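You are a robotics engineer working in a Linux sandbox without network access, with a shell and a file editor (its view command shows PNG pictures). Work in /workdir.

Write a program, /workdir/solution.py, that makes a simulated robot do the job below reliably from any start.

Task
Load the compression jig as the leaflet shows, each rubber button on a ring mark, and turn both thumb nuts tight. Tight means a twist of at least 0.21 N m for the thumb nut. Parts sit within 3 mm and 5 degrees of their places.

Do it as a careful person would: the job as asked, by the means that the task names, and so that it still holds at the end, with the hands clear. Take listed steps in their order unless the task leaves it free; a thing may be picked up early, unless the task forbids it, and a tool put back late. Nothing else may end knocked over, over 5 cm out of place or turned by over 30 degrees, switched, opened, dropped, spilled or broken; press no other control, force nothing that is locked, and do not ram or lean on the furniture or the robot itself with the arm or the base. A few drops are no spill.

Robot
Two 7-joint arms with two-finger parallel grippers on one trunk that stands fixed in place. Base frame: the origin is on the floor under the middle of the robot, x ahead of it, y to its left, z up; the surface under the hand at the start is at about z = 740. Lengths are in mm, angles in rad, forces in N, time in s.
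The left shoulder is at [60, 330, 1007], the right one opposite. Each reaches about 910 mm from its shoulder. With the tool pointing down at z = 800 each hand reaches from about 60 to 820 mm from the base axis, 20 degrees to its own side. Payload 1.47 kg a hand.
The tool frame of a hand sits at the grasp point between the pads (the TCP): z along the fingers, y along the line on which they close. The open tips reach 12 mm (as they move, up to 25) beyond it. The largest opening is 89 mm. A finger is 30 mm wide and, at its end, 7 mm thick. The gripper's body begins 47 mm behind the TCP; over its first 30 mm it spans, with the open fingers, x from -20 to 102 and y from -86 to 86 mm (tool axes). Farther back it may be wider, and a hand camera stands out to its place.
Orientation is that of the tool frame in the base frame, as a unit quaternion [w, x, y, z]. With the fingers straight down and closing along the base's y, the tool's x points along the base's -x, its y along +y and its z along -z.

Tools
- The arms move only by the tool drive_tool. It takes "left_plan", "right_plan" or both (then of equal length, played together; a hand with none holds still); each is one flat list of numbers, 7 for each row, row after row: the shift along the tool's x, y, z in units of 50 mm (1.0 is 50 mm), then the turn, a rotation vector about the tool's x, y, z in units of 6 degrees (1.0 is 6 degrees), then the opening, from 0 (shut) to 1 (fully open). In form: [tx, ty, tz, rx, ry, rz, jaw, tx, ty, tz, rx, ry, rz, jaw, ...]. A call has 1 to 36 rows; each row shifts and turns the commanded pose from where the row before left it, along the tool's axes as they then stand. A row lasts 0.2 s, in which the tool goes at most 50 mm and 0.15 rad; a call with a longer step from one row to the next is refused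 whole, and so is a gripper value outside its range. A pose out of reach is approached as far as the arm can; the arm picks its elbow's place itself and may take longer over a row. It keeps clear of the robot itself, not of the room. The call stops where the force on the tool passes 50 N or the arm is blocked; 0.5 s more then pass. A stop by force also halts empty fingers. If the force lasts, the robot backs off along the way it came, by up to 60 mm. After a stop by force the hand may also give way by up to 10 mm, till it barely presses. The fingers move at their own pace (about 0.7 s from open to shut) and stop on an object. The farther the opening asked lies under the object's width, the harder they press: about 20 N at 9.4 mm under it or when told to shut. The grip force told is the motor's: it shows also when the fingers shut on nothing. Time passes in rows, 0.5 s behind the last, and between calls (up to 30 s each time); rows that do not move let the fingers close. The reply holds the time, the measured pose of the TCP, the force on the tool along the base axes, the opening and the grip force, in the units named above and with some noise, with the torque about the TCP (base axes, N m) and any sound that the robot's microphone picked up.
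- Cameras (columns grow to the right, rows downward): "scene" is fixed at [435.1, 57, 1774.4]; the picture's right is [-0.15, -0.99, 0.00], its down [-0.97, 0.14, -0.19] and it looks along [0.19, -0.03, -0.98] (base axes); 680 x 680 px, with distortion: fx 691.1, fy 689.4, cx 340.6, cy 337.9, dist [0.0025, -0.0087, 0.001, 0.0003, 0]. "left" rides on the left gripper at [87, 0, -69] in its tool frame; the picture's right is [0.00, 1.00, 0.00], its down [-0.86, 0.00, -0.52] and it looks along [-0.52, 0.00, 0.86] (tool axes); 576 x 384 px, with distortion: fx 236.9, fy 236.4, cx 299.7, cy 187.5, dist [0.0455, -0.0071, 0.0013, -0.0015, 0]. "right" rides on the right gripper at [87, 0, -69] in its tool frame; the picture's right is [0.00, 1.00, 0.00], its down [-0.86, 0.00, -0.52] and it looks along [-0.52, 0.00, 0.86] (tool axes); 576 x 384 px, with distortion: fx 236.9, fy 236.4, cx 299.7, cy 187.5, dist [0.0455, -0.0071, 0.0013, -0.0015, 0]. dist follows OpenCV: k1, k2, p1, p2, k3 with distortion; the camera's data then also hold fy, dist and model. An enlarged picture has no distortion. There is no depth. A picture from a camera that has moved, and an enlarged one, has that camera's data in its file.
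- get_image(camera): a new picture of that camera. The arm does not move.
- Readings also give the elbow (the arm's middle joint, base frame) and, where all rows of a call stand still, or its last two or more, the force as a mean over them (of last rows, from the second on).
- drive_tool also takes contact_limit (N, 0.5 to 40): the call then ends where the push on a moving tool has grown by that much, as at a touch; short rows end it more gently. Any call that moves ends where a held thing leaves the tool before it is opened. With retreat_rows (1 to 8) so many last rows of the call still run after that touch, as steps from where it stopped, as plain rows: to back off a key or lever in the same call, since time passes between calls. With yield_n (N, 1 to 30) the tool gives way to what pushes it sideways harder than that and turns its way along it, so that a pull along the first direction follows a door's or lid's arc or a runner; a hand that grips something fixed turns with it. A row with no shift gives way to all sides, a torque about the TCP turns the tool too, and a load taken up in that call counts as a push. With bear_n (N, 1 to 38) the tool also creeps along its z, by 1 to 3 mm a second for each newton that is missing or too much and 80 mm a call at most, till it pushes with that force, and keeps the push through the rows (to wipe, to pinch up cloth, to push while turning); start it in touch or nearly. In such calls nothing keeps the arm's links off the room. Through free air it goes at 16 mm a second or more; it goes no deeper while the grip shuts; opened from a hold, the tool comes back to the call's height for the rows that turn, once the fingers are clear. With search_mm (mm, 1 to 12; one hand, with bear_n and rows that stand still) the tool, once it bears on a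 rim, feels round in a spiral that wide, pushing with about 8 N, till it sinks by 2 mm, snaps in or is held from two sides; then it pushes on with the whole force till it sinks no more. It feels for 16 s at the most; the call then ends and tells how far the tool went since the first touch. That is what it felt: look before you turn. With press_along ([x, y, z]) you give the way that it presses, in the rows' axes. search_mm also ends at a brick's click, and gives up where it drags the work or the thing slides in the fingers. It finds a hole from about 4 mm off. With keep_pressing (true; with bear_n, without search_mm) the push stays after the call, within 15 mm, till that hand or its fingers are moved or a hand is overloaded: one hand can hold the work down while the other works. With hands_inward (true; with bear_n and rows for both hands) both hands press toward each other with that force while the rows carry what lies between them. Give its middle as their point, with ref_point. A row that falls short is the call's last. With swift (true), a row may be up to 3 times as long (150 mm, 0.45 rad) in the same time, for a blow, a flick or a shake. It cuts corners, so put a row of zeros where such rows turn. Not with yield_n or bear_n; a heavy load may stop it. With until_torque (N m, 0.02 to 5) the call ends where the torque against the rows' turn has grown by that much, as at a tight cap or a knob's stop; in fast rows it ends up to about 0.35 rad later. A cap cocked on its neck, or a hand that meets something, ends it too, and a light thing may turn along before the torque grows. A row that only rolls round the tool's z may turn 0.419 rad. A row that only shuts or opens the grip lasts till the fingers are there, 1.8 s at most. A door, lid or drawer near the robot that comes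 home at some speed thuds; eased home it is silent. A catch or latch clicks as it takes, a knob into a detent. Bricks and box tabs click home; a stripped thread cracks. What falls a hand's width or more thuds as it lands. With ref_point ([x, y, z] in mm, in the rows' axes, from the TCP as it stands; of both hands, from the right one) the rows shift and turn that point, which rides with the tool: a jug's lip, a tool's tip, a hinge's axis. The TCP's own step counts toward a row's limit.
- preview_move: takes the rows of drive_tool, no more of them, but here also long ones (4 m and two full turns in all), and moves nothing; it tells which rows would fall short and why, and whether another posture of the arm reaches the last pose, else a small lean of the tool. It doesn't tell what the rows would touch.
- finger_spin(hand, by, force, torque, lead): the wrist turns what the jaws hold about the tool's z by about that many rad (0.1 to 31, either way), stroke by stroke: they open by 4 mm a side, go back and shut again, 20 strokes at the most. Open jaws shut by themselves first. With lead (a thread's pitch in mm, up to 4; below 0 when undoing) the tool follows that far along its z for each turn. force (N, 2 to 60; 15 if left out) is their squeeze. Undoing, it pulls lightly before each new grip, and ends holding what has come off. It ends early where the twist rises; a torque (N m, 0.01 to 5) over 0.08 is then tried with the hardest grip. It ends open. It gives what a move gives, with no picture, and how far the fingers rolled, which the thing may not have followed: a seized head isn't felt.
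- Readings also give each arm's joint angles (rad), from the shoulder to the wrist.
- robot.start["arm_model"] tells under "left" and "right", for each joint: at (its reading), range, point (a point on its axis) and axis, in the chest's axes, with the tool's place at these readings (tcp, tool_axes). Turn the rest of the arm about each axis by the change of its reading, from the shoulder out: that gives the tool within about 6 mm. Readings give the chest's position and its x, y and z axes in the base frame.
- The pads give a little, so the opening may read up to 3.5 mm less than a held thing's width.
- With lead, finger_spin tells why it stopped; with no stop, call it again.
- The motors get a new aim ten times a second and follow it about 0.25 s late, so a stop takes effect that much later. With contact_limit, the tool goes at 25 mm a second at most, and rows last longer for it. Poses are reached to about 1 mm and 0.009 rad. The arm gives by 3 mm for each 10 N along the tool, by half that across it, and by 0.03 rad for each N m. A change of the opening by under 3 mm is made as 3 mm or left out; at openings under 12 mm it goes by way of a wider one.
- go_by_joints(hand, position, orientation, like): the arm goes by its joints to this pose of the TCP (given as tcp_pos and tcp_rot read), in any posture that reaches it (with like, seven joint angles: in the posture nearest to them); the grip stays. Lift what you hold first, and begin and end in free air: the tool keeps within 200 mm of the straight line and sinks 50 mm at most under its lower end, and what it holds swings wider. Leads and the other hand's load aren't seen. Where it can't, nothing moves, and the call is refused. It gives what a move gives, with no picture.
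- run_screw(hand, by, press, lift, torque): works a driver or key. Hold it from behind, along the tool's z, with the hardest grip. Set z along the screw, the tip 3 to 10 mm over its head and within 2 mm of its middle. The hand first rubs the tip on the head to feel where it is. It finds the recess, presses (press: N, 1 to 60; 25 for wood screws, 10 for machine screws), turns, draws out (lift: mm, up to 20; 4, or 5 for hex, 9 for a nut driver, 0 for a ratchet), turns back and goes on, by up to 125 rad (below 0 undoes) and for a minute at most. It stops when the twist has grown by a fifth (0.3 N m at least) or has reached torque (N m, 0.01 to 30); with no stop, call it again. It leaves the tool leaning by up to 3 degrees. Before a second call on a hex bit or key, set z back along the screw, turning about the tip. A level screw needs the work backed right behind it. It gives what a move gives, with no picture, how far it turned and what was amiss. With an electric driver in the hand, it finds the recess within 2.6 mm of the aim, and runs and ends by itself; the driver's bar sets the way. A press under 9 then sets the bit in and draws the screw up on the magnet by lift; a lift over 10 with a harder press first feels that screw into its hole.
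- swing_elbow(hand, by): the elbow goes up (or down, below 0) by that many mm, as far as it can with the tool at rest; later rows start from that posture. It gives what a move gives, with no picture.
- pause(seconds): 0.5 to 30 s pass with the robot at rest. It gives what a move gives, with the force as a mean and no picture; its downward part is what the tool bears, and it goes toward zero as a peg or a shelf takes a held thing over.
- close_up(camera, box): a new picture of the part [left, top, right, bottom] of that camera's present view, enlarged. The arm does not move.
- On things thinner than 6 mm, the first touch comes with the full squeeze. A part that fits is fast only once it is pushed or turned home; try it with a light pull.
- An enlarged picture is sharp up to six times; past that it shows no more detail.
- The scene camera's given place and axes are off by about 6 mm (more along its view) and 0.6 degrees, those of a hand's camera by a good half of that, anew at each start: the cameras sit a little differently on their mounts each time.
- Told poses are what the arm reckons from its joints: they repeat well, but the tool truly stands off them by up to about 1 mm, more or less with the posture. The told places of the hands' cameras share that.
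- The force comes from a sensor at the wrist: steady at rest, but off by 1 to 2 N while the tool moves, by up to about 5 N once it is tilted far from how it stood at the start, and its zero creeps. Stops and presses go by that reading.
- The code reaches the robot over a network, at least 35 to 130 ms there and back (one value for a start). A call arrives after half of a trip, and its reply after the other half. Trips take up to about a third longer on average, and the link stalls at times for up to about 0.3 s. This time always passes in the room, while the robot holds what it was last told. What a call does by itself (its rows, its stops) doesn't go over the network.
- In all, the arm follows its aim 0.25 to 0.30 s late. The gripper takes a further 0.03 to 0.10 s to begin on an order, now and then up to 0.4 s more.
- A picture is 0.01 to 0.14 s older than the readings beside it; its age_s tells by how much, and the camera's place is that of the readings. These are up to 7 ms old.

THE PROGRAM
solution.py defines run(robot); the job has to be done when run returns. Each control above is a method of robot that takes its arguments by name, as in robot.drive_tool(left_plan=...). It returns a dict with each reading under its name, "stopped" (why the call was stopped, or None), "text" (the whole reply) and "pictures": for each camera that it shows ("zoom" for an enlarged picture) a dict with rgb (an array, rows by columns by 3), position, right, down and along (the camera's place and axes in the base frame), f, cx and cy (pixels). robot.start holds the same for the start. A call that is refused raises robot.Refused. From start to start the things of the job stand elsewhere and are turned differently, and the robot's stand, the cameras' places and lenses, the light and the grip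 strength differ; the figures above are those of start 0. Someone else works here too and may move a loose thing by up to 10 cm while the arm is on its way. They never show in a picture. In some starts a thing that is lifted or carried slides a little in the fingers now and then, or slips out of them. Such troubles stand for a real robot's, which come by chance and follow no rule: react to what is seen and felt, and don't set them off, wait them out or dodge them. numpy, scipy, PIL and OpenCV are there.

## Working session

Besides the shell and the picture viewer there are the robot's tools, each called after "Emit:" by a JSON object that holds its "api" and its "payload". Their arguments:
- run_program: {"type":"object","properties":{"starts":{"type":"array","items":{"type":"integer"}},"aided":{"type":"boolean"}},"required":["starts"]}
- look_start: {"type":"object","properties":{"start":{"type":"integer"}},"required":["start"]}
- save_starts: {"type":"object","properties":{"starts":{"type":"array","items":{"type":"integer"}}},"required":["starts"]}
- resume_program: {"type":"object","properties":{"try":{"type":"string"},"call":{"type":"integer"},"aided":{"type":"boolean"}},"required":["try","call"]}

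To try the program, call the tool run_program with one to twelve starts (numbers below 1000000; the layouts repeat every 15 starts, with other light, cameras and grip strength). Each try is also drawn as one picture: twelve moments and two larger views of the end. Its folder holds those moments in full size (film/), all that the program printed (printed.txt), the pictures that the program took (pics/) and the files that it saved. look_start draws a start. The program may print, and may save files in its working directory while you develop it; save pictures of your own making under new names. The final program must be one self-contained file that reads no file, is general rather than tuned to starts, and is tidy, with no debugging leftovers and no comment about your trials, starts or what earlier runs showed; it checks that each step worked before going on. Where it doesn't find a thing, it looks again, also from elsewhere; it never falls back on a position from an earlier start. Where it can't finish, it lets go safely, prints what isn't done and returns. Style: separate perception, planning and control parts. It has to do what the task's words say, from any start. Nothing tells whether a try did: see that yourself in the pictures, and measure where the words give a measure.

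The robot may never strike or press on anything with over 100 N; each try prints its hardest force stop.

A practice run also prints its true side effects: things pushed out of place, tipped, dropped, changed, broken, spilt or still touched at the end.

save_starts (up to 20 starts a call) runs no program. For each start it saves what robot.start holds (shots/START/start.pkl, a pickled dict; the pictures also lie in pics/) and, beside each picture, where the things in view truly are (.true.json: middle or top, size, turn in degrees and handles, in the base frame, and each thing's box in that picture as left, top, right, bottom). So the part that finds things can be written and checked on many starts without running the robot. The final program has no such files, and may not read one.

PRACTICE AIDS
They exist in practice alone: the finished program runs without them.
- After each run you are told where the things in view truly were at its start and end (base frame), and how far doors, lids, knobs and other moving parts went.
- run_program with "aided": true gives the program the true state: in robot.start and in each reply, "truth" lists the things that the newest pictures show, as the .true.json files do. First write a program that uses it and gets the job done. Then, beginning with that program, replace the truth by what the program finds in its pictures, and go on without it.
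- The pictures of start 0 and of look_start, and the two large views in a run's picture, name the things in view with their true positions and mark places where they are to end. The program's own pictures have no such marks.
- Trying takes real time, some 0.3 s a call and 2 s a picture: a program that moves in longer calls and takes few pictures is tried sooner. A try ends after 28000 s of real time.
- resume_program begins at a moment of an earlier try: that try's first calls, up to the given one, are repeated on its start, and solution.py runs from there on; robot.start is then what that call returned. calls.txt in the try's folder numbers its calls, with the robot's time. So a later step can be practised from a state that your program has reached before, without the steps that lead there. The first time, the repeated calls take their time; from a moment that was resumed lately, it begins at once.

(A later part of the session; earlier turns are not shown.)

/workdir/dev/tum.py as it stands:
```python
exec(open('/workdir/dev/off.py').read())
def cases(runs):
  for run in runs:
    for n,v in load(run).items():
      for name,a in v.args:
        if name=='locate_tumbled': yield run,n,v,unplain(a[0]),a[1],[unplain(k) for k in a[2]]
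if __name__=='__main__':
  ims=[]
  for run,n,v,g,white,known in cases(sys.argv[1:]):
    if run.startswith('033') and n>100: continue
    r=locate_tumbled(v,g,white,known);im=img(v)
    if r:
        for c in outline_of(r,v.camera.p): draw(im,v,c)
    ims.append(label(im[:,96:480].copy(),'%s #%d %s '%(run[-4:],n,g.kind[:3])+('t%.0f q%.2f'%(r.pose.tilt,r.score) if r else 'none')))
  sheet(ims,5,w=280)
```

Emit:
{"api": "run_program", "payload": {"starts": [4040,4041,4042,4043,4044,4045], "aided": true}}

```text
start 4040: the program ran to its end; ended at 1556 s after 681 calls; force stops 0; side effects: none; picture: runs/035_start4040/film.png
truly, at the start (base frame, mm): jig base middle [758.0, -15.0, 785.0], turned -90.0 degrees; rubber button middle [613.0, -183.0, 746.0], turned -61.0 degrees; rubber button middle [711.0, -255.0, 746.0], turned -86.0 degrees; rubber button middle [838.0, -216.0, 746.0], turned -99.0 degrees; spacer ring middle [524.0, -1.0, 745.0], turned -96.0 degrees; spacer ring middle [669.0, 70.0, 745.0], turned -83.0 degrees; steel plate middle [571.0, 245.0, 758.0], turned -101.0 degrees; rubber button middle [531.0, -206.0, 746.0], turned -100.0 degrees; rubber button middle [730.0, -318.0, 746.0], turned -102.0 degrees; rubber button middle [761.0, -189.0, 746.0], turned -78.0 degrees; spacer ring middle [674.0, 5.0, 745.0], turned -94.0 degrees; spacer ring middle [614.0, 3.0, 745.0], turned -79.0 degrees; steel plate middle [650.0, 230.0, 758.0], turned -101.0 degrees; rubber button middle [611.0, -332.0, 746.0], turned -54.0 degrees; rubber button middle [708.0, -178.0, 746.0], turned -82.0 degrees; rubber button middle [795.0, -273.0, 746.0], turned -120.0 degrees
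truly, at the end (base frame, mm): jig base middle [720.0, -1.0, 785.0], turned -90.0 degrees; steel plate middle [720.0, 0.0, 813.0], turned 90.0 degrees; steel plate middle [720.0, 0.0, 792.0], turned 90.0 degrees; steel plate middle [720.0, 0.0, 772.0], turned 90.0 degrees; thumb nut middle [720.0, 71.0, 826.0], turned -79.0 degrees; thumb nut middle [720.0, -73.0, 824.0], turned -162.0 degrees; locking pin middle [600.0, -460.0, 748.0], turned -90.0 degrees; locking pin middle [600.0, -515.0, 748.0], turned -90.0 degrees; support anvil middle [713.0, -478.0, 771.0], turned -90.0 degrees; plate rest middle [650.0, 230.0, 747.0], turned -101.0 degrees; loading beam middle [588.0, -720.0, 755.0], turned -90.0 degrees; support anvil middle [713.0, -542.0, 771.0], turned -90.0 degrees
#102 DROP black [ 652. -114.  815.] 
#102 Setback: the black part has left the left hand
#116 Setback: the jaws did not close on the black part
#234 DROP red [ 762. -188.  776.] 
#234 Setback: the red part has left the right hand
#251 DROP red [ 762. -188.  776.] 
#251 Setback: the red part has left the right hand
#269 DROP red [ 746. -147.  821.] 
#269 Setback: the red part has left the right hand
#287 DROP red [ 738. -132.  846.] 
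#287 Setback: the red part has left the right hand
#388 DROP spacer [555.  66. 774.] 
#388 Setback: the spacer part has left the left hand
#437 DROP green [ 709. -107.  858.] 
#437 Setback: the green part has left the right hand
#455 DROP green [711. -30. 856.] rubber  [668, -38, 754] t91
#455 Setback: the green part has left the right hand
#473 DROP green [ 678. -132.  835.] rubber  [668, -38, 754] t91
#473 Setback: the green part has left the right hand
#507 Setback: the green part lay awkwardly and has been moved
#525 Setback: the green part lay awkwardly and has been moved
real 1670 s, cpu 83 s

start 4041: the program ran to its end; ended at 1578 s after 689 calls; force stops 0; side effects: none; picture: runs/035_start4041/film.png
truly, at the start (base frame, mm): jig base middle [758.0, -15.0, 785.0], turned -90.0 degrees; rubber button middle [606.0, -165.0, 746.0], turned -103.0 degrees; rubber button middle [553.0, -204.0, 746.0], turned -90.0 degrees; rubber button middle [816.0, -202.0, 746.0], turned -91.0 degrees; spacer ring middle [553.0, 113.0, 745.0], turned -65.0 degrees; spacer ring middle [674.0, -7.0, 745.0], turned -97.0 degrees; steel plate middle [623.0, 236.0, 758.0], turned -97.0 degrees; rubber button middle [639.0, -224.0, 746.0], turned -85.0 degrees; rubber button middle [703.0, -243.0, 746.0], turned -89.0 degrees; rubber button middle [755.0, -191.0, 746.0], turned -92.0 degrees; spacer ring middle [631.0, 65.0, 745.0], turned -106.0 degrees; spacer ring middle [692.0, 88.0, 745.0], turned -92.0 degrees; steel plate middle [702.0, 226.0, 758.0], turned -97.0 degrees; rubber button middle [689.0, -342.0, 746.0], turned -90.0 degrees; rubber button middle [691.0, -159.0, 746.0], turned -91.0 degrees; rubber button middle [769.0, -268.0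, 746.0], turned -98.0 degrees
truly, at the end (base frame, mm): jig base middle [720.0, -2.0, 785.0], turned -90.0 degrees; steel plate middle [721.0, -1.0, 812.0], turned -90.0 degrees; steel plate middle [720.0, -1.0, 772.0], turned -90.0 degrees; steel plate middle [720.0, -1.0, 792.0], turned -90.0 degrees; thumb nut middle [721.0, -74.0, 824.0], turned 154.0 degrees; thumb nut middle [720.0, 70.0, 825.0], turned -141.0 degrees; locking pin middle [600.0, -460.0, 748.0], turned -90.0 degrees; locking pin middle [600.0, -515.0, 748.0], turned -90.0 degrees; support anvil middle [713.0, -478.0, 771.0], turned -90.0 degrees; loading beam middle [588.0, -720.0, 755.0], turned -90.0 degrees
#36 DROP spacer [732. -73. 852.] 
#36 Setback: the spacer part has left the left hand
#53 DROP spacer [ 634. -137.  773.] 
#53 Setback: the spacer part has left the right hand
#88 DROP spacer [731.  67. 852.] 
#88 Setback: the spacer part has left the left hand
#126 DROP nut [585.  30. 773.] 
#126 Setback: the nut part has left the right hand
#172 Setback: the black part is no longer where it was
#242 DROP spacer [ 649. -100.  826.] 
#242 Setback: the spacer part has left the right hand
#294 DROP red [ 742. -150.  821.] 
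#294 Setback: the red part has left the right hand
#378 DROP spacer [589. -32. 774.] 
#378 Setback: the spacer part has left the right hand
#476 DROP plate [643. 145. 795.] 
#476 Setback: the plate part has left the left hand
#497 DROP plate [646. 135. 808.] 
#497 Setback: the plate part has left the left hand
#559 Setback: the nut lay collar up and has been turned over
real 1661 s, cpu 66 s

start 4042: the program ran to its end; ended at 1464 s after 639 calls; force stops 0; side effects: none; picture: runs/035_start4042/film.png
truly, at the start (base frame, mm): jig base middle [758.0, -15.0, 785.0], turned -90.0 degrees; rubber button middle [579.0, -139.0, 746.0], turned -91.0 degrees; rubber button middle [815.0, -284.0, 746.0], turned -100.0 degrees; rubber button middle [754.0, -340.0, 746.0], turned -73.0 degrees; spacer ring middle [539.0, 83.0, 745.0], turned -53.0 degrees; spacer ring middle [674.0, -28.0, 745.0], turned -101.0 degrees; steel plate middle [610.0, 229.0, 758.0], turned -89.0 degrees; rubber button middle [623.0, -217.0, 746.0], turned -69.0 degrees; rubber button middle [697.0, -247.0, 746.0], turned -117.0 degrees; rubber button middle [766.0, -179.0, 746.0], turned -93.0 degrees; spacer ring middle [585.0, 31.0, 745.0], turned -53.0 degrees; spacer ring middle [664.0, 51.0, 745.0], turned -90.0 degrees; steel plate middle [690.0, 231.0, 758.0], turned -89.0 degrees; rubber button middle [545.0, -292.0, 746.0], turned -64.0 degrees; rubber button middle [690.0, -171.0, 746.0], turned -97.0 degrees; rubber button middle [761.0, -283.0, 746.0], turned -65.0 degrees
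truly, at the end (base frame, mm): jig base middle [719.0, -1.0, 785.0], turned -90.0 degrees; steel plate middle [719.0, -2.0, 812.0], turned -90.0 degrees; steel plate middle [720.0, -1.0, 772.0], turned -90.0 degrees; steel plate middle [719.0, -1.0, 792.0], turned -90.0 degrees; thumb nut middle [719.0, 71.0, 825.0], turned -90.0 degrees; thumb nut middle [719.0, -73.0, 825.0], turned -151.0 degrees; locking pin middle [600.0, -460.0, 748.0], turned -90.0 degrees; locking pin middle [600.0, -515.0, 748.0], turned -90.0 degrees; support anvil middle [713.0, -478.0, 771.0], turned -90.0 degrees; loading beam middle [588.0, -720.0, 755.0], turned -90.0 degrees; support anvil middle [713.0, -542.0, 771.0], turned -90.0 degrees; plate rest middle [689.0, 231.0, 747.0], turned -89.0 degrees
#40 DROP spacer [758. -86. 845.] 
#40 Setback: the spacer part has left the right hand
#57 DROP spacer [664.  51. 773.] 
#57 Setback: the spacer part has left the left hand
#75 DROP spacer [707.  61. 854.] 
#75 Setback: the spacer part has left the left hand
#124 Setback: the jaws did not close on the black part
#227 DROP spacer [699.  78. 852.] 
#227 Setback: the spacer part has left the left hand
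#276 DROP red [ 702. -165.  816.] 
#276 Setback: the red part has left the right hand
#293 DROP red [ 711. -232.  776.] 
#293 Setback: the red part has left the right hand
#380 DROP spacer [539.  83. 774.] 
#380 Setback: the spacer part has left the left hand
#398 DROP spacer [606.  81. 792.] 
#398 Setback: the spacer part has left the left hand
#433 DROP green [ 761. -282.  776.] 
#433 Setback: the green part has left the right hand
real 1590 s, cpu 60 s

start 4043: the program ran to its end; ended at 1636 s after 918 calls; force stops 0; side effects: none; picture: runs/035_start4043/film.png
truly, at the start (base frame, mm): jig base middle [758.0, -15.0, 785.0], turned -90.0 degrees; rubber button middle [575.0, -173.0, 746.0], turned -92.0 degrees; rubber button middle [705.0, -248.0, 746.0], turned -91.0 degrees; rubber button middle [741.0, -340.0, 746.0], turned -63.0 degrees; spacer ring middle [688.0, 24.0, 745.0], turned -97.0 degrees; spacer ring middle [646.0, 73.0, 745.0], turned -85.0 degrees; steel plate middle [623.0, 195.0, 758.0], turned -78.0 degrees; rubber button middle [596.0, -239.0, 746.0], turned -96.0 degrees; rubber button middle [681.0, -300.0, 746.0], turned -108.0 degrees; rubber button middle [738.0, -186.0, 746.0], turned -87.0 degrees; spacer ring middle [540.0, 77.0, 745.0], turned -119.0 degrees; spacer ring middle [593.0, 13.0, 745.0], turned -127.0 degrees; steel plate middle [701.0, 211.0, 758.0], turned -78.0 degrees; rubber button middle [596.0, -314.0, 746.0], turned -92.0 degrees; rubber button middle [805.0, -237.0, 746.0], turned -82.0 degrees; rubber button middle [755.0, -252.0, 746.0], turned -100.0 degrees
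truly, at the end (base frame, mm): jig base middle [720.0, -2.0, 785.0], turned -90.0 degrees; spacer ring middle [720.0, 71.0, 761.0], turned -100.0 degrees; spacer ring middle [721.0, 70.0, 781.0], turned -58.0 degrees; steel plate middle [721.0, -2.0, 793.0], turned -90.0 degrees; spacer ring middle [722.0, 70.0, 801.0], turned -110.0 degrees; steel plate middle [578.0, 30.0, 744.0], turned 11.0 degrees; rubber button middle [721.0, -3.0, 803.0], turned 56.0 degrees; rubber button middle [720.0, -42.0, 803.0], turned -23.0 degrees; rubber button middle [722.0, 36.0, 803.0], turned -142.0 degrees; spacer ring middle [720.0, -74.0, 801.0], turned -88.0 degrees; steel plate middle [721.0, -2.0, 772.0], turned -90.0 degrees; thumb nut middle [520.0, -82.0, 748.0], turned -95.0 degrees; thumb nut middle [583.0, -113.0, 748.0], turned -83.0 degrees; locking pin middle [600.0, -460.0, 748.0], turned -90.0 degrees; locking pin middle [600.0, -515.0, 748.0], turned -90.0 degrees; loading beam middle [588.0, -720.0, 755.0], turned -90.0 degrees
#36 DROP spacer [ 694. -114.  841.] 
#36 Setback: the spacer part has left the right hand
#75 DROP spacer [758.  57. 845.] 
#75 Setback: the spacer part has left the left hand
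#142 DROP black [721.  36. 784.] 
#142 Setback: the black part has left the right hand
#162 DROP plate [701. 211. 785.] 
#162 Setback: the plate part has left the left hand
#183 DROP plate [689. 110. 872.] 
#183 Setback: the plate part has left the left hand
#202 Setback: the plate part has left the left hand
#222 DROP plate [771. 205. 785.] 
#222 Setback: the plate part has left the left hand
#263 DROP spacer [593. -48. 773.] 
#263 Setback: the spacer part has left the right hand
#280 DROP spacer [594. -48. 773.] 
#280 Setback: the spacer part has left the right hand
#294 Setback: the jaws did not close on the spacer part
#316 DROP spacer [720. -74. 845.] 
#316 Setback: the spacer part has left the right hand
#497 Setback: the plate part has left the left hand
#618 Setback: no plate part is in sight
#652 Setback: no plate part is in sight
#686 Setback: no plate part is in sight
#747 Setback: no plate part is in sight
#781 Setback: no plate part is in sight
#815 Setback: no plate part is in sight
#849 Setback: no plate part is in sight
#883 Setback: no plate part is in sight
#917 Setback: no plate part is in sight
#918 Not done: the nuts are not tight; parts not in the jig: 2 nut, 1 plate
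real 1233 s, cpu 135 s

start 4044: the program ran to its end; ended at 1104 s after 588 calls; force stops 1, the hardest at 50 N; side effects: none; picture: runs/035_start4044/film.png
truly, at the start (base frame, mm): jig base middle [758.0, -15.0, 785.0], turned -90.0 degrees; rubber button middle [571.0, -190.0, 746.0], turned -86.0 degrees; rubber button middle [674.0, -238.0, 746.0], turned -97.0 degrees; rubber button middle [782.0, -330.0, 746.0], turned -109.0 degrees; spacer ring middle [680.0, -42.0, 745.0], turned -102.0 degrees; spacer ring middle [678.0, 24.0, 745.0], turned -90.0 degrees; steel plate middle [559.0, 199.0, 758.0], turned -87.0 degrees; rubber button middle [616.0, -254.0, 746.0], turned -97.0 degrees; rubber button middle [682.0, -300.0, 746.0], turned -57.0 degrees; rubber button middle [740.0, -177.0, 746.0], turned -67.0 degrees; spacer ring middle [536.0, 2.0, 745.0], turned -118.0 degrees; spacer ring middle [600.0, 62.0, 745.0], turned -66.0 degrees; steel plate middle [639.0, 204.0, 758.0], turned -87.0 degrees; rubber button middle [699.0, -360.0, 746.0], turned -111.0 degrees; rubber button middle [665.0, -189.0, 746.0], turned -105.0 degrees; rubber button middle [792.0, -178.0, 746.0], turned -107.0 degrees
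truly, at the end (base frame, mm): jig base middle [720.0, 0.0, 785.0], turned -90.0 degrees; steel plate middle [556.0, 215.0, 758.0], turned -85.0 degrees; steel plate middle [719.0, -1.0, 793.0], turned -90.0 degrees; rubber button middle [699.0, -360.0, 746.0], turned -111.0 degrees; rubber button middle [665.0, -189.0, 746.0], turned -105.0 degrees; rubber button middle [792.0, -178.0, 746.0], turned -107.0 degrees; spacer ring middle [657.0, -14.0, 751.0], turned -179.0 degrees; spacer ring middle [660.0, 3.0, 751.0], turned -62.0 degrees; steel plate middle [720.0, 0.0, 772.0], turned -91.0 degrees; thumb nut middle [530.0, -133.0, 748.0], turned -74.0 degrees; thumb nut middle [640.0, -119.0, 748.0], turned -93.0 degrees; locking pin middle [600.0, -460.0, 748.0], turned -90.0 degrees; locking pin middle [600.0, -515.0, 748.0], turned -90.0 degrees; support anvil middle [713.0, -478.0, 771.0], turned -90.0 degrees; loading beam middle [588.0, -720.0, 755.0], turned -90.0 degrees; plate rest middle [637.0, 204.0, 747.0], turned -87.0 degrees
#133 DROP plate [719. 209. 786.] 
#133 Setback: the plate part has left the left hand
#176 DROP spacer [674. -48. 854.] 
#176 Setback: the spacer part has left the right hand
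#194 DROP spacer [679. -74. 856.] spacer  [657, -14, 751] t90 | spacer  [660, 3, 751] t90
#194 Setback: the spacer part has left the right hand
#229 DROP spacer [633.  48. 809.] spacer  [657, -14, 751] t90 | spacer  [660, 3, 751] t90
#229 Setback: the spacer part has left the left hand
#310 DROP plate [657. 112. 813.] spacer  [657, -14, 751] t90 | spacer  [660, 3, 751] t90
#310 Setback: the plate part has left the left hand
#345 Setback: the spacer part is no longer where it was
#358 Setback: the spacer part is no longer where it was
#371 Setback: the spacer part is no longer where it was
#404 Setback: the spacer part is no longer where it was
#417 Setback: the spacer part is no longer where it was
#454 Setback: the spacer part is no longer where it was
#500 Setback: the spacer part lay awkwardly and has been moved
#537 Setback: the spacer part is no longer where it was
#550 Setback: the spacer part is no longer where it was
#587 Setback: the spacer part is no longer where it was
#588 Not done: the nuts are not tight; parts not in the jig: 3 green, 2 spacer, 2 nut, 1 plate
real 835 s, cpu 97 s

start 4045: the program ran to its end; ended at 1483 s after 780 calls; force stops 0; side effects: none; picture: runs/035_start4045/film.png
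truly, at the start (base frame, mm): jig base middle [758.0, -15.0, 785.0], turned -90.0 degrees; rubber button middle [548.0, -152.0, 746.0], turned -69.0 degrees; rubber button middle [701.0, -240.0, 746.0], turned -104.0 degrees; rubber button middle [762.0, -312.0, 746.0], turned -124.0 degrees; spacer ring middle [545.0, 67.0, 745.0], turned -97.0 degrees; spacer ring middle [674.0, 11.0, 745.0], turned -91.0 degrees; steel plate middle [603.0, 193.0, 758.0], turned -81.0 degrees; rubber button middle [563.0, -253.0, 746.0], turned -72.0 degrees; rubber button middle [704.0, -319.0, 746.0], turned -60.0 degrees; rubber button middle [815.0, -193.0, 746.0], turned -60.0 degrees; spacer ring middle [591.0, 24.0, 745.0], turned -63.0 degrees; spacer ring middle [651.0, 68.0, 745.0], turned -112.0 degrees; steel plate middle [682.0, 206.0, 758.0], turned -81.0 degrees; rubber button middle [648.0, -266.0, 746.0], turned -91.0 degrees; rubber button middle [734.0, -160.0, 746.0], turned -103.0 degrees; rubber button middle [824.0, -275.0, 746.0], turned -63.0 degrees
truly, at the end (base frame, mm): jig base middle [720.0, -1.0, 785.0], turned -90.0 degrees; spacer ring middle [720.0, 71.0, 781.0], turned -92.0 degrees; spacer ring middle [536.0, -119.0, 751.0], turned -126.0 degrees; steel plate middle [603.0, 193.0, 758.0], turned -81.0 degrees; spacer ring middle [720.0, 72.0, 761.0], turned -165.0 degrees; steel plate middle [720.0, -1.0, 772.0], turned -90.0 degrees; rubber button middle [648.0, -266.0, 746.0], turned -91.0 degrees; rubber button middle [680.0, -204.0, 746.0], turned -142.0 degrees; rubber button middle [824.0, -275.0, 746.0], turned -63.0 degrees; spacer ring middle [666.0, -81.0, 751.0], turned -148.0 degrees; steel plate middle [720.0, -1.0,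 793.0], turned -90.0 degrees; thumb nut middle [529.0, -82.0, 748.0], turned -98.0 degrees; thumb nut middle [606.0, -170.0, 748.0], turned -76.0 degrees; locking pin middle [600.0, -460.0, 748.0], turned -90.0 degrees; locking pin middle [600.0, -515.0, 748.0], turned -90.0 degrees; support anvil middle [713.0, -478.0, 771.0], turned -90.0 degrees
#36 DROP spacer [733. -72. 853.] 
#36 Setback: the spacer part has left the left hand
#52 Setback: the spacer part has left the right hand
#65 Setback: a finger met something beside the spacer part
#82 DROP spacer [732. -97. 853.] 
#82 Setback: the spacer part has left the right hand
#119 DROP spacer [752.  49. 851.] spacer  [715, -63, 751] t90
#119 Setback: the spacer part has left the right hand
#139 Setback: the spacer part has left the right hand
#161 DROP spacer [745.  40. 790.] 
#161 Setback: the spacer part has left the right hand
#184 DROP spacer [704.  20. 836.] spacer  [715, -63, 751] t90
#184 Setback: the spacer part has left the right hand
#207 DROP spacer [675.   6. 804.] spacer  [536, -119, 751] t90 | spacer  [715, -63, 751] t90
#207 Setback: the spacer part has left the right hand
#225 DROP spacer [694.  55. 834.] spacer  [536, -119, 751] t90
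#225 Setback: the spacer part has left the right hand
#264 Setback: the spacer part lay awkwardly and has been moved
#285 Setback: the spacer part lay awkwardly and has been moved
#300 Setback: the spacer part is no longer where it was
#312 Setback: the spacer part is no longer where it was
#360 DROP black [ 763. -312.  777.] spacer  [536, -119, 751] t90
#360 Setback: the black part has left the right hand
#395 DROP black [720.  39. 826.] spacer  [536, -119, 751] t90
#395 Setback: the black part has left the right hand
#563 Setback: the spacer part is no longer where it was
#573 Setback: the spacer part is no longer where it was
#586 Setback: the spacer part is no longer where it was
#596 Setback: the spacer part is no longer where it was
#606 Setback: the spacer part is no longer where it was
#630 Setback: the spacer part is no longer where it was
#667 Setback: the spacer part is no longer where it was
#700 Setback: the spacer part is no longer where it was
#741 Setback: the spacer part lay awkwardly and has been moved
#779 Setback: the spacer part is no longer where it was
#780 Not done: the nuts are not tight; parts not in the jig: 3 green, 2 spacer, 2 nut, 1 plate
real 1130 s, cpu 167 s
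```

```bash
cd /workdir; cat dev/lg.sh dev/h1.py; sh dev/lg.sh 035_start4043 488 560 230 | grep -v "swing" | cut -c1-260 | head -70
```

```text
#!/bin/bash
# lg.sh RUN from to [width]
awk -v a=$2 -v b=$3 '{ if (match($0,/^  #[0-9]+/)) n=substr($0,4,RLENGTH-3)+0; if (n>=a && n<=b) print }' /workdir/runs/$1/log.txt | sed -E "s/ T \[[^]]*\]//; s/ j4,7 [-0-9.]+ [-0-9.]+//; s/\{'contact_limit': ([0-9.]+)\}/cl\1/; s/drive //; s/ t[0-9]+ / /; s/\{'stopped': .stopped in row ([0-9]+)[^:]*: (.{25}).*/STOP\1 \2/; s/locate_//; s/  +/ /g; s/\[0. 0. 0.\] //; s/\[ /[/g" | cut -c1-${4:-170}
exec(open('/workdir/dev/off.py').read())
def pic(run,n):
    f=glob.glob(f'/workdir/runs/{run}/pics/{n:03d}_*.json')[0]
    d=json.load(open(f));d['rgb']=np.array(Image.open(f[:-5]+'.png').convert('RGB'));return d
def scene(run,n): return Mosaic([pic(run,n),pic(run,n+1)],np.zeros(6))
 #489 look l f446
 = jig [719.98 -0.58 756. ] 90.0 [-0.25 0.28 0. ] [0. 0. 0.05] q0.69
 = marks [720.1 -2.01 811.4 ] [-1.44 -0.12 -6.1 ] [0. 0. -1.34] q0.20
 = spacer_score q0.55
 = spacer_score q0.59
 = find_round_parts gre(721,-2)0.95 gre(720,37)0.94 gre(720,-40)0.92
 = find_hints spa(733,95)0.00
 = find_hints spa(653,132)0.00 spa(719,95)0.00 spa(733,123)0.00
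 = resting spacer [730.59 102.33 752. ] tilt 90 yaw 12 q0.41
 = round_part green [720.73 -1.68 809.5 ] [0.05 0.29 0. ] q0.88
 = round_part green [720.12 36.17 809.5 ] [0.14 -0.35 0. ] q0.87
 = round_part green [719.95 -39.85 809.5 ] [-0.03 -0.07 0. ] q0.85
 = plan_filling l plate(695,171)>(719,0) l20 h-79/-90 d0 r20.0/20.0
 #490 l n14 [694.5 178.7 833.3] F [-0.3, 0.1, -0.5] w 55.9 0.1 
 #492 look l f237
 = plate [695.09 172.53 761.92] [1.12 0.46 -0.08] [0.09 0.63 -0.27] q0.72
 #493 l n5 [693.9 181. 787.6] F [-0.6, 0.2, -0.2] w 55.9 0.1 
 #494 l n6 [693.6 179.6 774.4] F [0.4, 0.1, -0.1] w 55.9 0.0 cl4.0 
 #495 l n1 [693.6 179.6 774.5] F [0.5, 0.1, -0.1] w 46.1 27.8 
 #496 l n4 [693.2 179.3 798.2] F [-0.3, -0.1, -8.1] w 46.1 27.6 
 #497 l n12 [684. 18.8 910.7] F [0.2, 1.2, -0.7] w 0.0 22.3 STOP10 the held thing left the t
!! Setback: the plate part has left the left hand
 #498 l n1 [683.3 17.9 910.8] F [-0.3, 0.2, -0.5] w 20.1 0.1 
 #499 l n18 [329. 429.3 929.9] F [0.0, 0.0, -0.4] w 20.1 0.2 
 #500 l n18 [673.9 3.5 880.9] F [-0.2, 0.4, -0.2] w 88.7 0.1 
 #502 look l f445
 = jig [720.09 -1.49 756. ] 89.9 [-0.91 -0.11 0. ] [0. 0. -0.04] q0.70
 = marks [721.08 -3.81 811.31] [-2.32 -1. -6.19] [0. 0. -1.41] q0.18
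 = spacer_score q0.58
 = spacer_score q0.57
 = find_round_parts gre(721,-4)0.94 gre(721,34)0.94 gre(720,-41)0.92 spa(720,-74)0.55
 = find_hints nut(687,109)0.00 spa(672,43)0.00 spa(699,103)0.00
 = find_hints spa(661,134)0.00 spa(705,-98)0.00 spa(719,95)0.00
 = resting spacer [712.21 -97.11 749.4 ] tilt 0 yaw 0 q0.33
 = resting spacer [713.02 94.07 749.4 ] tilt 0 yaw 0 q0.34
 = round_part green [721.39 -3.57 809.5 ] [-0.1 0.02 0. ] q0.85
 = round_part green [721.43 34.37 809.5 ] [-0.06 0.16 0. ] q0.86
 = round_part green [720.27 -41.24 809.5 ] [0.18 0.14 0. ] q0.86
 #503 l n18 [328.1 427.8 929.6] F [-0.3, 0.0, -0.3] w 88.7 0.0 
 = survey_bench nut(518,-83)0.98 nut(582,-114)0.97 bas(468,-111)0.20 spa(920,-178)0.00 bla(473,189)0.00 bla(812,369)0.00
 = plan_aside r green(721,-3)>(625,-19) l16 h80/30 d0 r7.8/20.0
 #506 r n19 [721.3 -5.6 884.8] F [-0.7, -0.8, -0.5] w 39.3 0.0 
 #508 look r f237
 = upright gre(722,-4)0.79 | gre(721,33)0.93 gre(720,-42)0.89
 #509 r n5 [722. -4.7 843.7] F [-0.2, -1.1, -0.7] w 39.3 0.1 
 #510 r n7 [722.1 -5.8 827.2] F [-0.4, -0.7, -0.8] w 39.3 0.0 cl4.0 
 #511 r n1 [722.1 -5.8 827.2] F [-0.6, -0.9, -0.6] w 27.5 28.6 
 #512 r n4 [721.9 -5.9 851. ] F [-0.4, -0.8, -0.7] w 27.5 27.6 
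 #513 r n10 [623.5 -19.8 786. ] F [-0.6, -0.4, -0.5] w 27.5 27.7 
 #515 r n8 [623.7 -19.7 770.5] F [-0.7, -0.6, -0.3] w 27.5 27.6 cl3.0 
 #516 r n1 [623.7 -19.7 770.4] F [-0.9, -0.6, -0.5] w 39.3 0.1 
 #517 r n4 [623.3 -20.1 796. ] F [-0.6, -0.3, -0.7] w 39.3 0.0 
 = plan_aside l green(721,34)>(545,117) l12 h-60/-20 d0 r7.9/20.0
 #518 r n18 [329.2 -427.6 931.6] F [-0.4, -0.3, -0.6] w 39.3 0.0 
 #519 l n18 [720.8 34.9 885.1] F [-0.1, -0.1, -0.6] w 38.8 0.1 
 #521 look l f237
 = upright gre(722,34)0.80 | 
 #522 l n5 [722. 35.4 843.6] F [0.1, 0.0, -0.7] w 38.8 0.1 
 #523 l n8 [721.5 34.3 825.9] F [0.3, 0.3, -0.6] w 38.8 0.0 cl4.0 
 #524 l n1 [721.4 34.4 825.6] F [0.3, 0.1, -0.5] w 27.5 28.0 
 #525 l n4 [721.3 34.1 849.9] F [0.0, 0.0, -0.7] w 27.5 28.3 
 #526 l n13 [544. 117.7 784.5] F [-0.3, 0.3, -0.8] w 27.5 28.1 
 #528 l n8 [544.3 117.6 769.3] F [0.2, 0.0, -0.1] w 27.5 28.3 cl3.0 
 #529 l n1 [544.4 117.7 769.3] F [0.3, 0.0, -0.1] w 39.3 0.1 
 #530 l n4 [543.8 118.1 795. ] F [-0.4, 0.3, -0.4] w 39.3 0.0 
 = plan_filling r green(545,117)>(720,-1) l16 h40/69 d0 r20.0/9.8
 #531 l n15 [330.7 430.5 929.5] F [-0.3, 0.2, -0.6] w 39.3 0.1 
 #532 r n20 [543.8 115.9 828.8] F [-0.5, -0.7, -0.7] w 39.3 0.0 
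 #534 look r f237
 = upright gre(545,117)0.87 | 
```

View /workdir/runs/035_start4043/film.png

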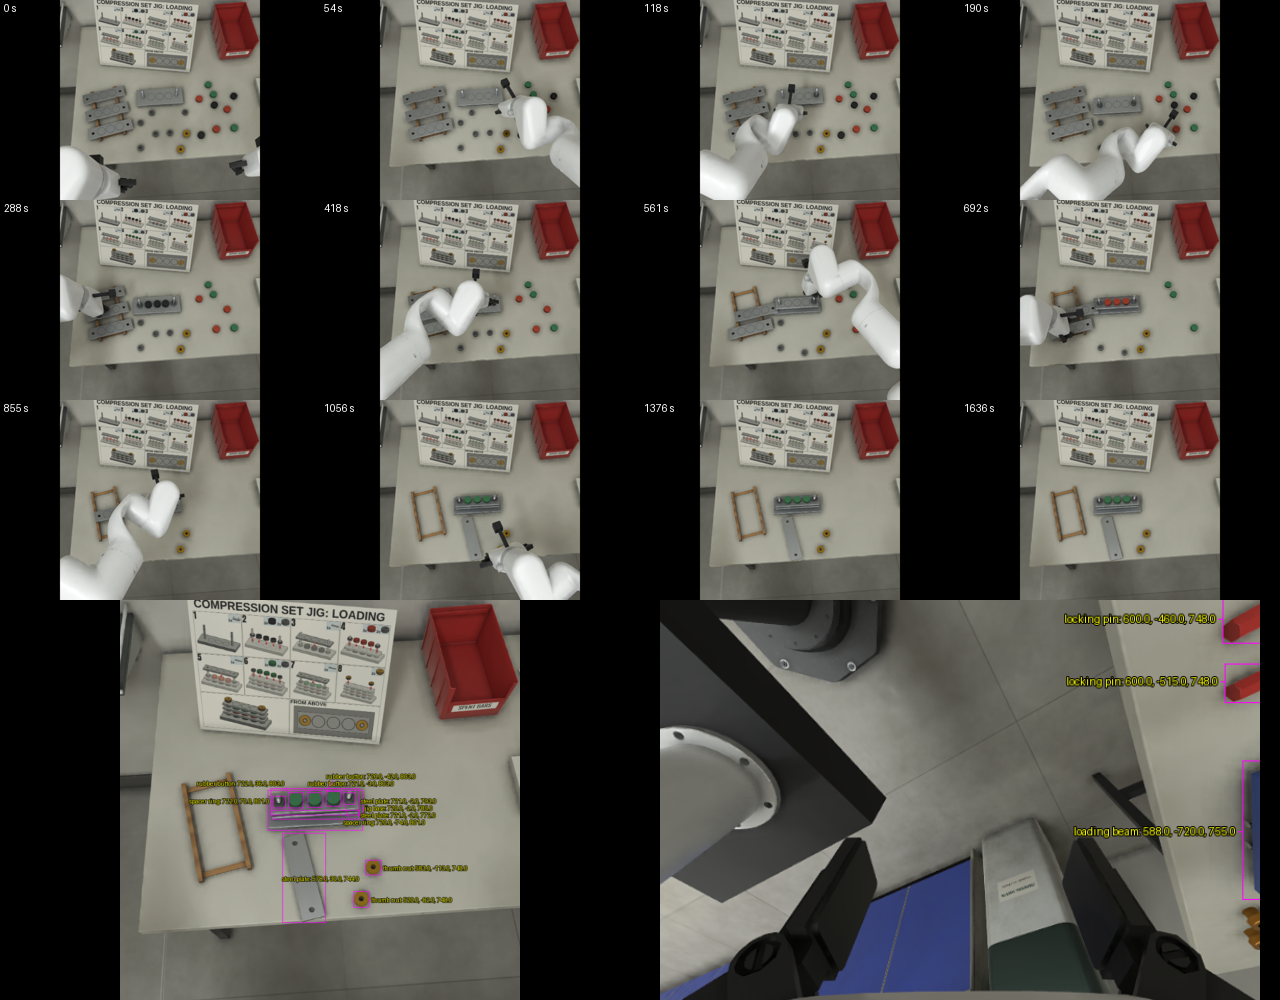

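```bash
cd /workdir; grep -nE "survey_bench|locate_tumbled|!!|plan_pluck|plan_topple|stopped.*force" runs/035_start4044/log.txt | awk -F: '$1>330' | cut -c1-250 | sed -n 1,50p; python dev/tum.py 035_start4044 035_start4045
```

```text
331:!! DROP spacer [633.  48. 809.] spacer  [657, -14, 751] t90 | spacer  [660, 3, 751] t90
332:!! Setback: the spacer part has left the left hand
346:    = survey_bench nut(641,-118)0.98 nut(531,-133)0.97 red(742,-176)0.96 red(685,-299)0.96 gre(702,-359)0.95 red(618,-253)0.95 gre(794,-177)0.94 gre(668,-189)0.94 spa(574,17)0.85 pla(559,201)0.75 pla(639,206)0.75 bas(727,5)0.50 bas(602,169)0.23 s
392:  #273 drive r t518 n8 [ 682.6 -299.2  769.9] F [0.4, 0.7, 1.2] T [-0.11, 0.09, -0.05] w 39.1 0.0 j4,7 -0.225 -0.145 {'contact_limit': 4.0} {'stopped': "stopped in row 8 (right hand): the force on the tool changed by as much as was asked; the com
448:!! DROP plate [657. 112. 813.] spacer  [657, -14, 751] t90 | spacer  [660, 3, 751] t90
449:!! Setback: the plate part has left the left hand
469:    = survey_bench nut(641,-118)0.98 nut(531,-133)0.97 gre(702,-359)0.95 gre(794,-177)0.95 gre(668,-189)0.94 pla(642,186)0.80 pla(559,201)0.75 bas(727,5)0.40 red(579,-458)0.00 bla(667,-7)0.00 spa(535,137)0.00
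518:    = locate_tumbled spacer [669.33  -4.07 749.4 ] None
519:!! Setback: the spacer part is no longer where it was
533:    = survey_bench nut(641,-118)0.98 nut(531,-133)0.97 gre(702,-359)0.95 gre(794,-177)0.94 gre(668,-189)0.94 pla(559,201)0.74 bas(733,8)0.31 red(579,-458)0.00 bla(668,-8)0.00 spa(476,218)0.00
542:    = locate_tumbled spacer [480.07 173.02 749.4 ] None
543:!! Setback: the spacer part is no longer where it was
557:    = survey_bench nut(641,-118)0.98 nut(531,-133)0.97 gre(702,-359)0.95 gre(794,-177)0.95 gre(668,-189)0.94 pla(559,201)0.74 bas(733,8)0.31 red(579,-458)0.00 bla(667,-7)0.00 spa(476,217)0.00
566:    = locate_tumbled spacer [477.88 166.49 749.4 ] None
567:!! Setback: the spacer part is no longer where it was
580:    = survey_bench nut(641,-118)0.98 nut(531,-133)0.97 gre(702,-359)0.95 gre(794,-177)0.95 gre(668,-189)0.94 pla(559,201)0.74 bas(733,8)0.31 red(579,-458)0.00 bla(668,-8)0.00 spa(476,218)0.00
581:    = survey_bench nut(641,-118)0.98 nut(531,-133)0.97 gre(702,-359)0.95 gre(794,-177)0.95 gre(668,-189)0.94 pla(559,201)0.74 bas(733,8)0.31 red(579,-458)0.00 bla(668,-8)0.00 spa(475,218)0.00
585:    = survey_bench nut(531,-131)0.97 nut(641,-118)0.97 gre(667,-189)0.94 spa(563,108)0.00 spa(720,-96)0.00 spa(698,-66)0.00
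589:    = survey_bench nut(533,-129)0.89 red(576,-457)0.00 spa(485,-442)0.00 spa(484,-404)0.00
594:    = survey_bench pla(560,199)0.53 spa(638,359)0.00 spa(602,367)0.00
599:    = survey_bench nut(641,-117)0.94 gre(667,-187)0.92 gre(794,-177)0.92 spa(601,126)0.00 bla(595,130)0.00 nut(621,147)0.00
603:    = survey_bench gre(796,-175)0.94 gre(701,-358)0.94 gre(668,-187)0.93 nut(645,-127)0.00 spa(824,-483)0.00
608:    = survey_bench nut(733,258)0.00 spa(858,151)0.00
615:    = locate_tumbled spacer [563.33 108.22 749.4 ] None
616:!! Setback: the spacer part is no longer where it was
630:    = survey_bench nut(641,-118)0.98 nut(531,-133)0.97 gre(702,-359)0.95 gre(794,-177)0.94 gre(668,-189)0.94 pla(559,201)0.74 bas(733,8)0.30 red(579,-458)0.00 bla(667,-7)0.00 spa(728,150)0.00
639:    = locate_tumbled spacer [728.14 150.13 749.4 ] None
640:!! Setback: the spacer part is no longer where it was
655:    = survey_bench nut(641,-118)0.98 nut(531,-133)0.97 gre(702,-359)0.95 gre(794,-177)0.95 gre(668,-189)0.94 pla(559,201)0.74 bas(733,8)0.32 red(579,-458)0.00 bla(667,-7)0.00 spa(475,216)0.00
656:    = survey_bench nut(641,-118)0.98 nut(531,-133)0.97 gre(702,-359)0.95 gre(794,-176)0.94 gre(668,-189)0.94 pla(559,201)0.74 bas(733,8)0.31 red(579,-458)0.00 bla(668,-8)0.00 spa(728,150)0.00
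660:    = survey_bench nut(531,-131)0.97 nut(641,-118)0.96 gre(668,-189)0.93 spa(655,-8)0.00 spa(572,109)0.00 nut(616,147)0.00
664:    = survey_bench gre(670,-187)0.93 nut(532,-131)0.88 nut(642,-126)0.00 red(577,-457)0.00 spa(603,-452)0.00
669:    = survey_bench pla(560,199)0.60
674:    = survey_bench nut(643,-116)0.95 gre(794,-178)0.93 gre(667,-187)0.92 bla(670,-8)0.00 spa(670,-9)0.00 spa(721,100)0.00
678:    = survey_bench gre(796,-176)0.94 gre(702,-357)0.93 gre(668,-188)0.92 spa(884,-274)0.00
683:    = survey_bench spa(597,135)0.00 bla(860,372)0.00
693:    = locate_tumbled spacer [654.64  -8.   749.4 ] None
694:!! Setback: the spacer part is no longer where it was
707:    = survey_bench nut(641,-118)0.98 nut(531,-133)0.97 gre(702,-359)0.95 gre(794,-177)0.95 gre(668,-189)0.94 pla(559,201)0.74 bas(733,8)0.31 red(579,-458)0.00 bla(668,-7)0.00 spa(475,217)0.00
708:    = survey_bench nut(641,-118)0.98 nut(531,-133)0.97 gre(702,-359)0.95 gre(794,-177)0.95 gre(668,-189)0.94 pla(559,201)0.74 bas(733,8)0.31 red(579,-458)0.00 bla(668,-8)0.00 spa(475,214)0.00
712:    = survey_bench nut(641,-117)0.98 nut(531,-131)0.97 gre(667,-188)0.93
716:    = survey_bench nut(533,-130)0.85 red(577,-456)0.00 gre(695,-360)0.00
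721:    = survey_bench pla(560,200)0.59
726:    = survey_bench nut(641,-117)0.95 gre(794,-177)0.93 gre(667,-187)0.92 bas(884,-170)0.28 bla(595,131)0.00 spa(604,128)0.00 nut(615,147)0.00
730:    = survey_bench gre(796,-175)0.94 gre(668,-186)0.94 gre(702,-358)0.93 nut(645,-127)0.00 spa(658,-134)0.00 red(945,-442)0.00
735:    = survey_bench nut(733,258)0.00 spa(598,134)0.00 bla(595,139)0.00
745:    = locate_tumbled spacer [603.6  127.71 749.4 ] [591.53 128.76 752.  ] tilt 90 yaw 6 q0.42
746:    = plan_topple None
747:    = plan_pluck right (array([601.4 , 127.17, 766.32]), -9, 0) (array([585.09,  50.87, 766.32]), 36, 0)
750:  #494 drive r t934 n15 [602.  127.2 780.6] F [1.2, 0.5, 2.0] T [-0.1, 0.2, -0.02] w 42.6 0.1 j4,7 -0.042 0.843 {'contact_limit': 4.0} {'stopped': "stopped in row 13 (right hand): the force on the tool changed by as much as was asked; the command
```

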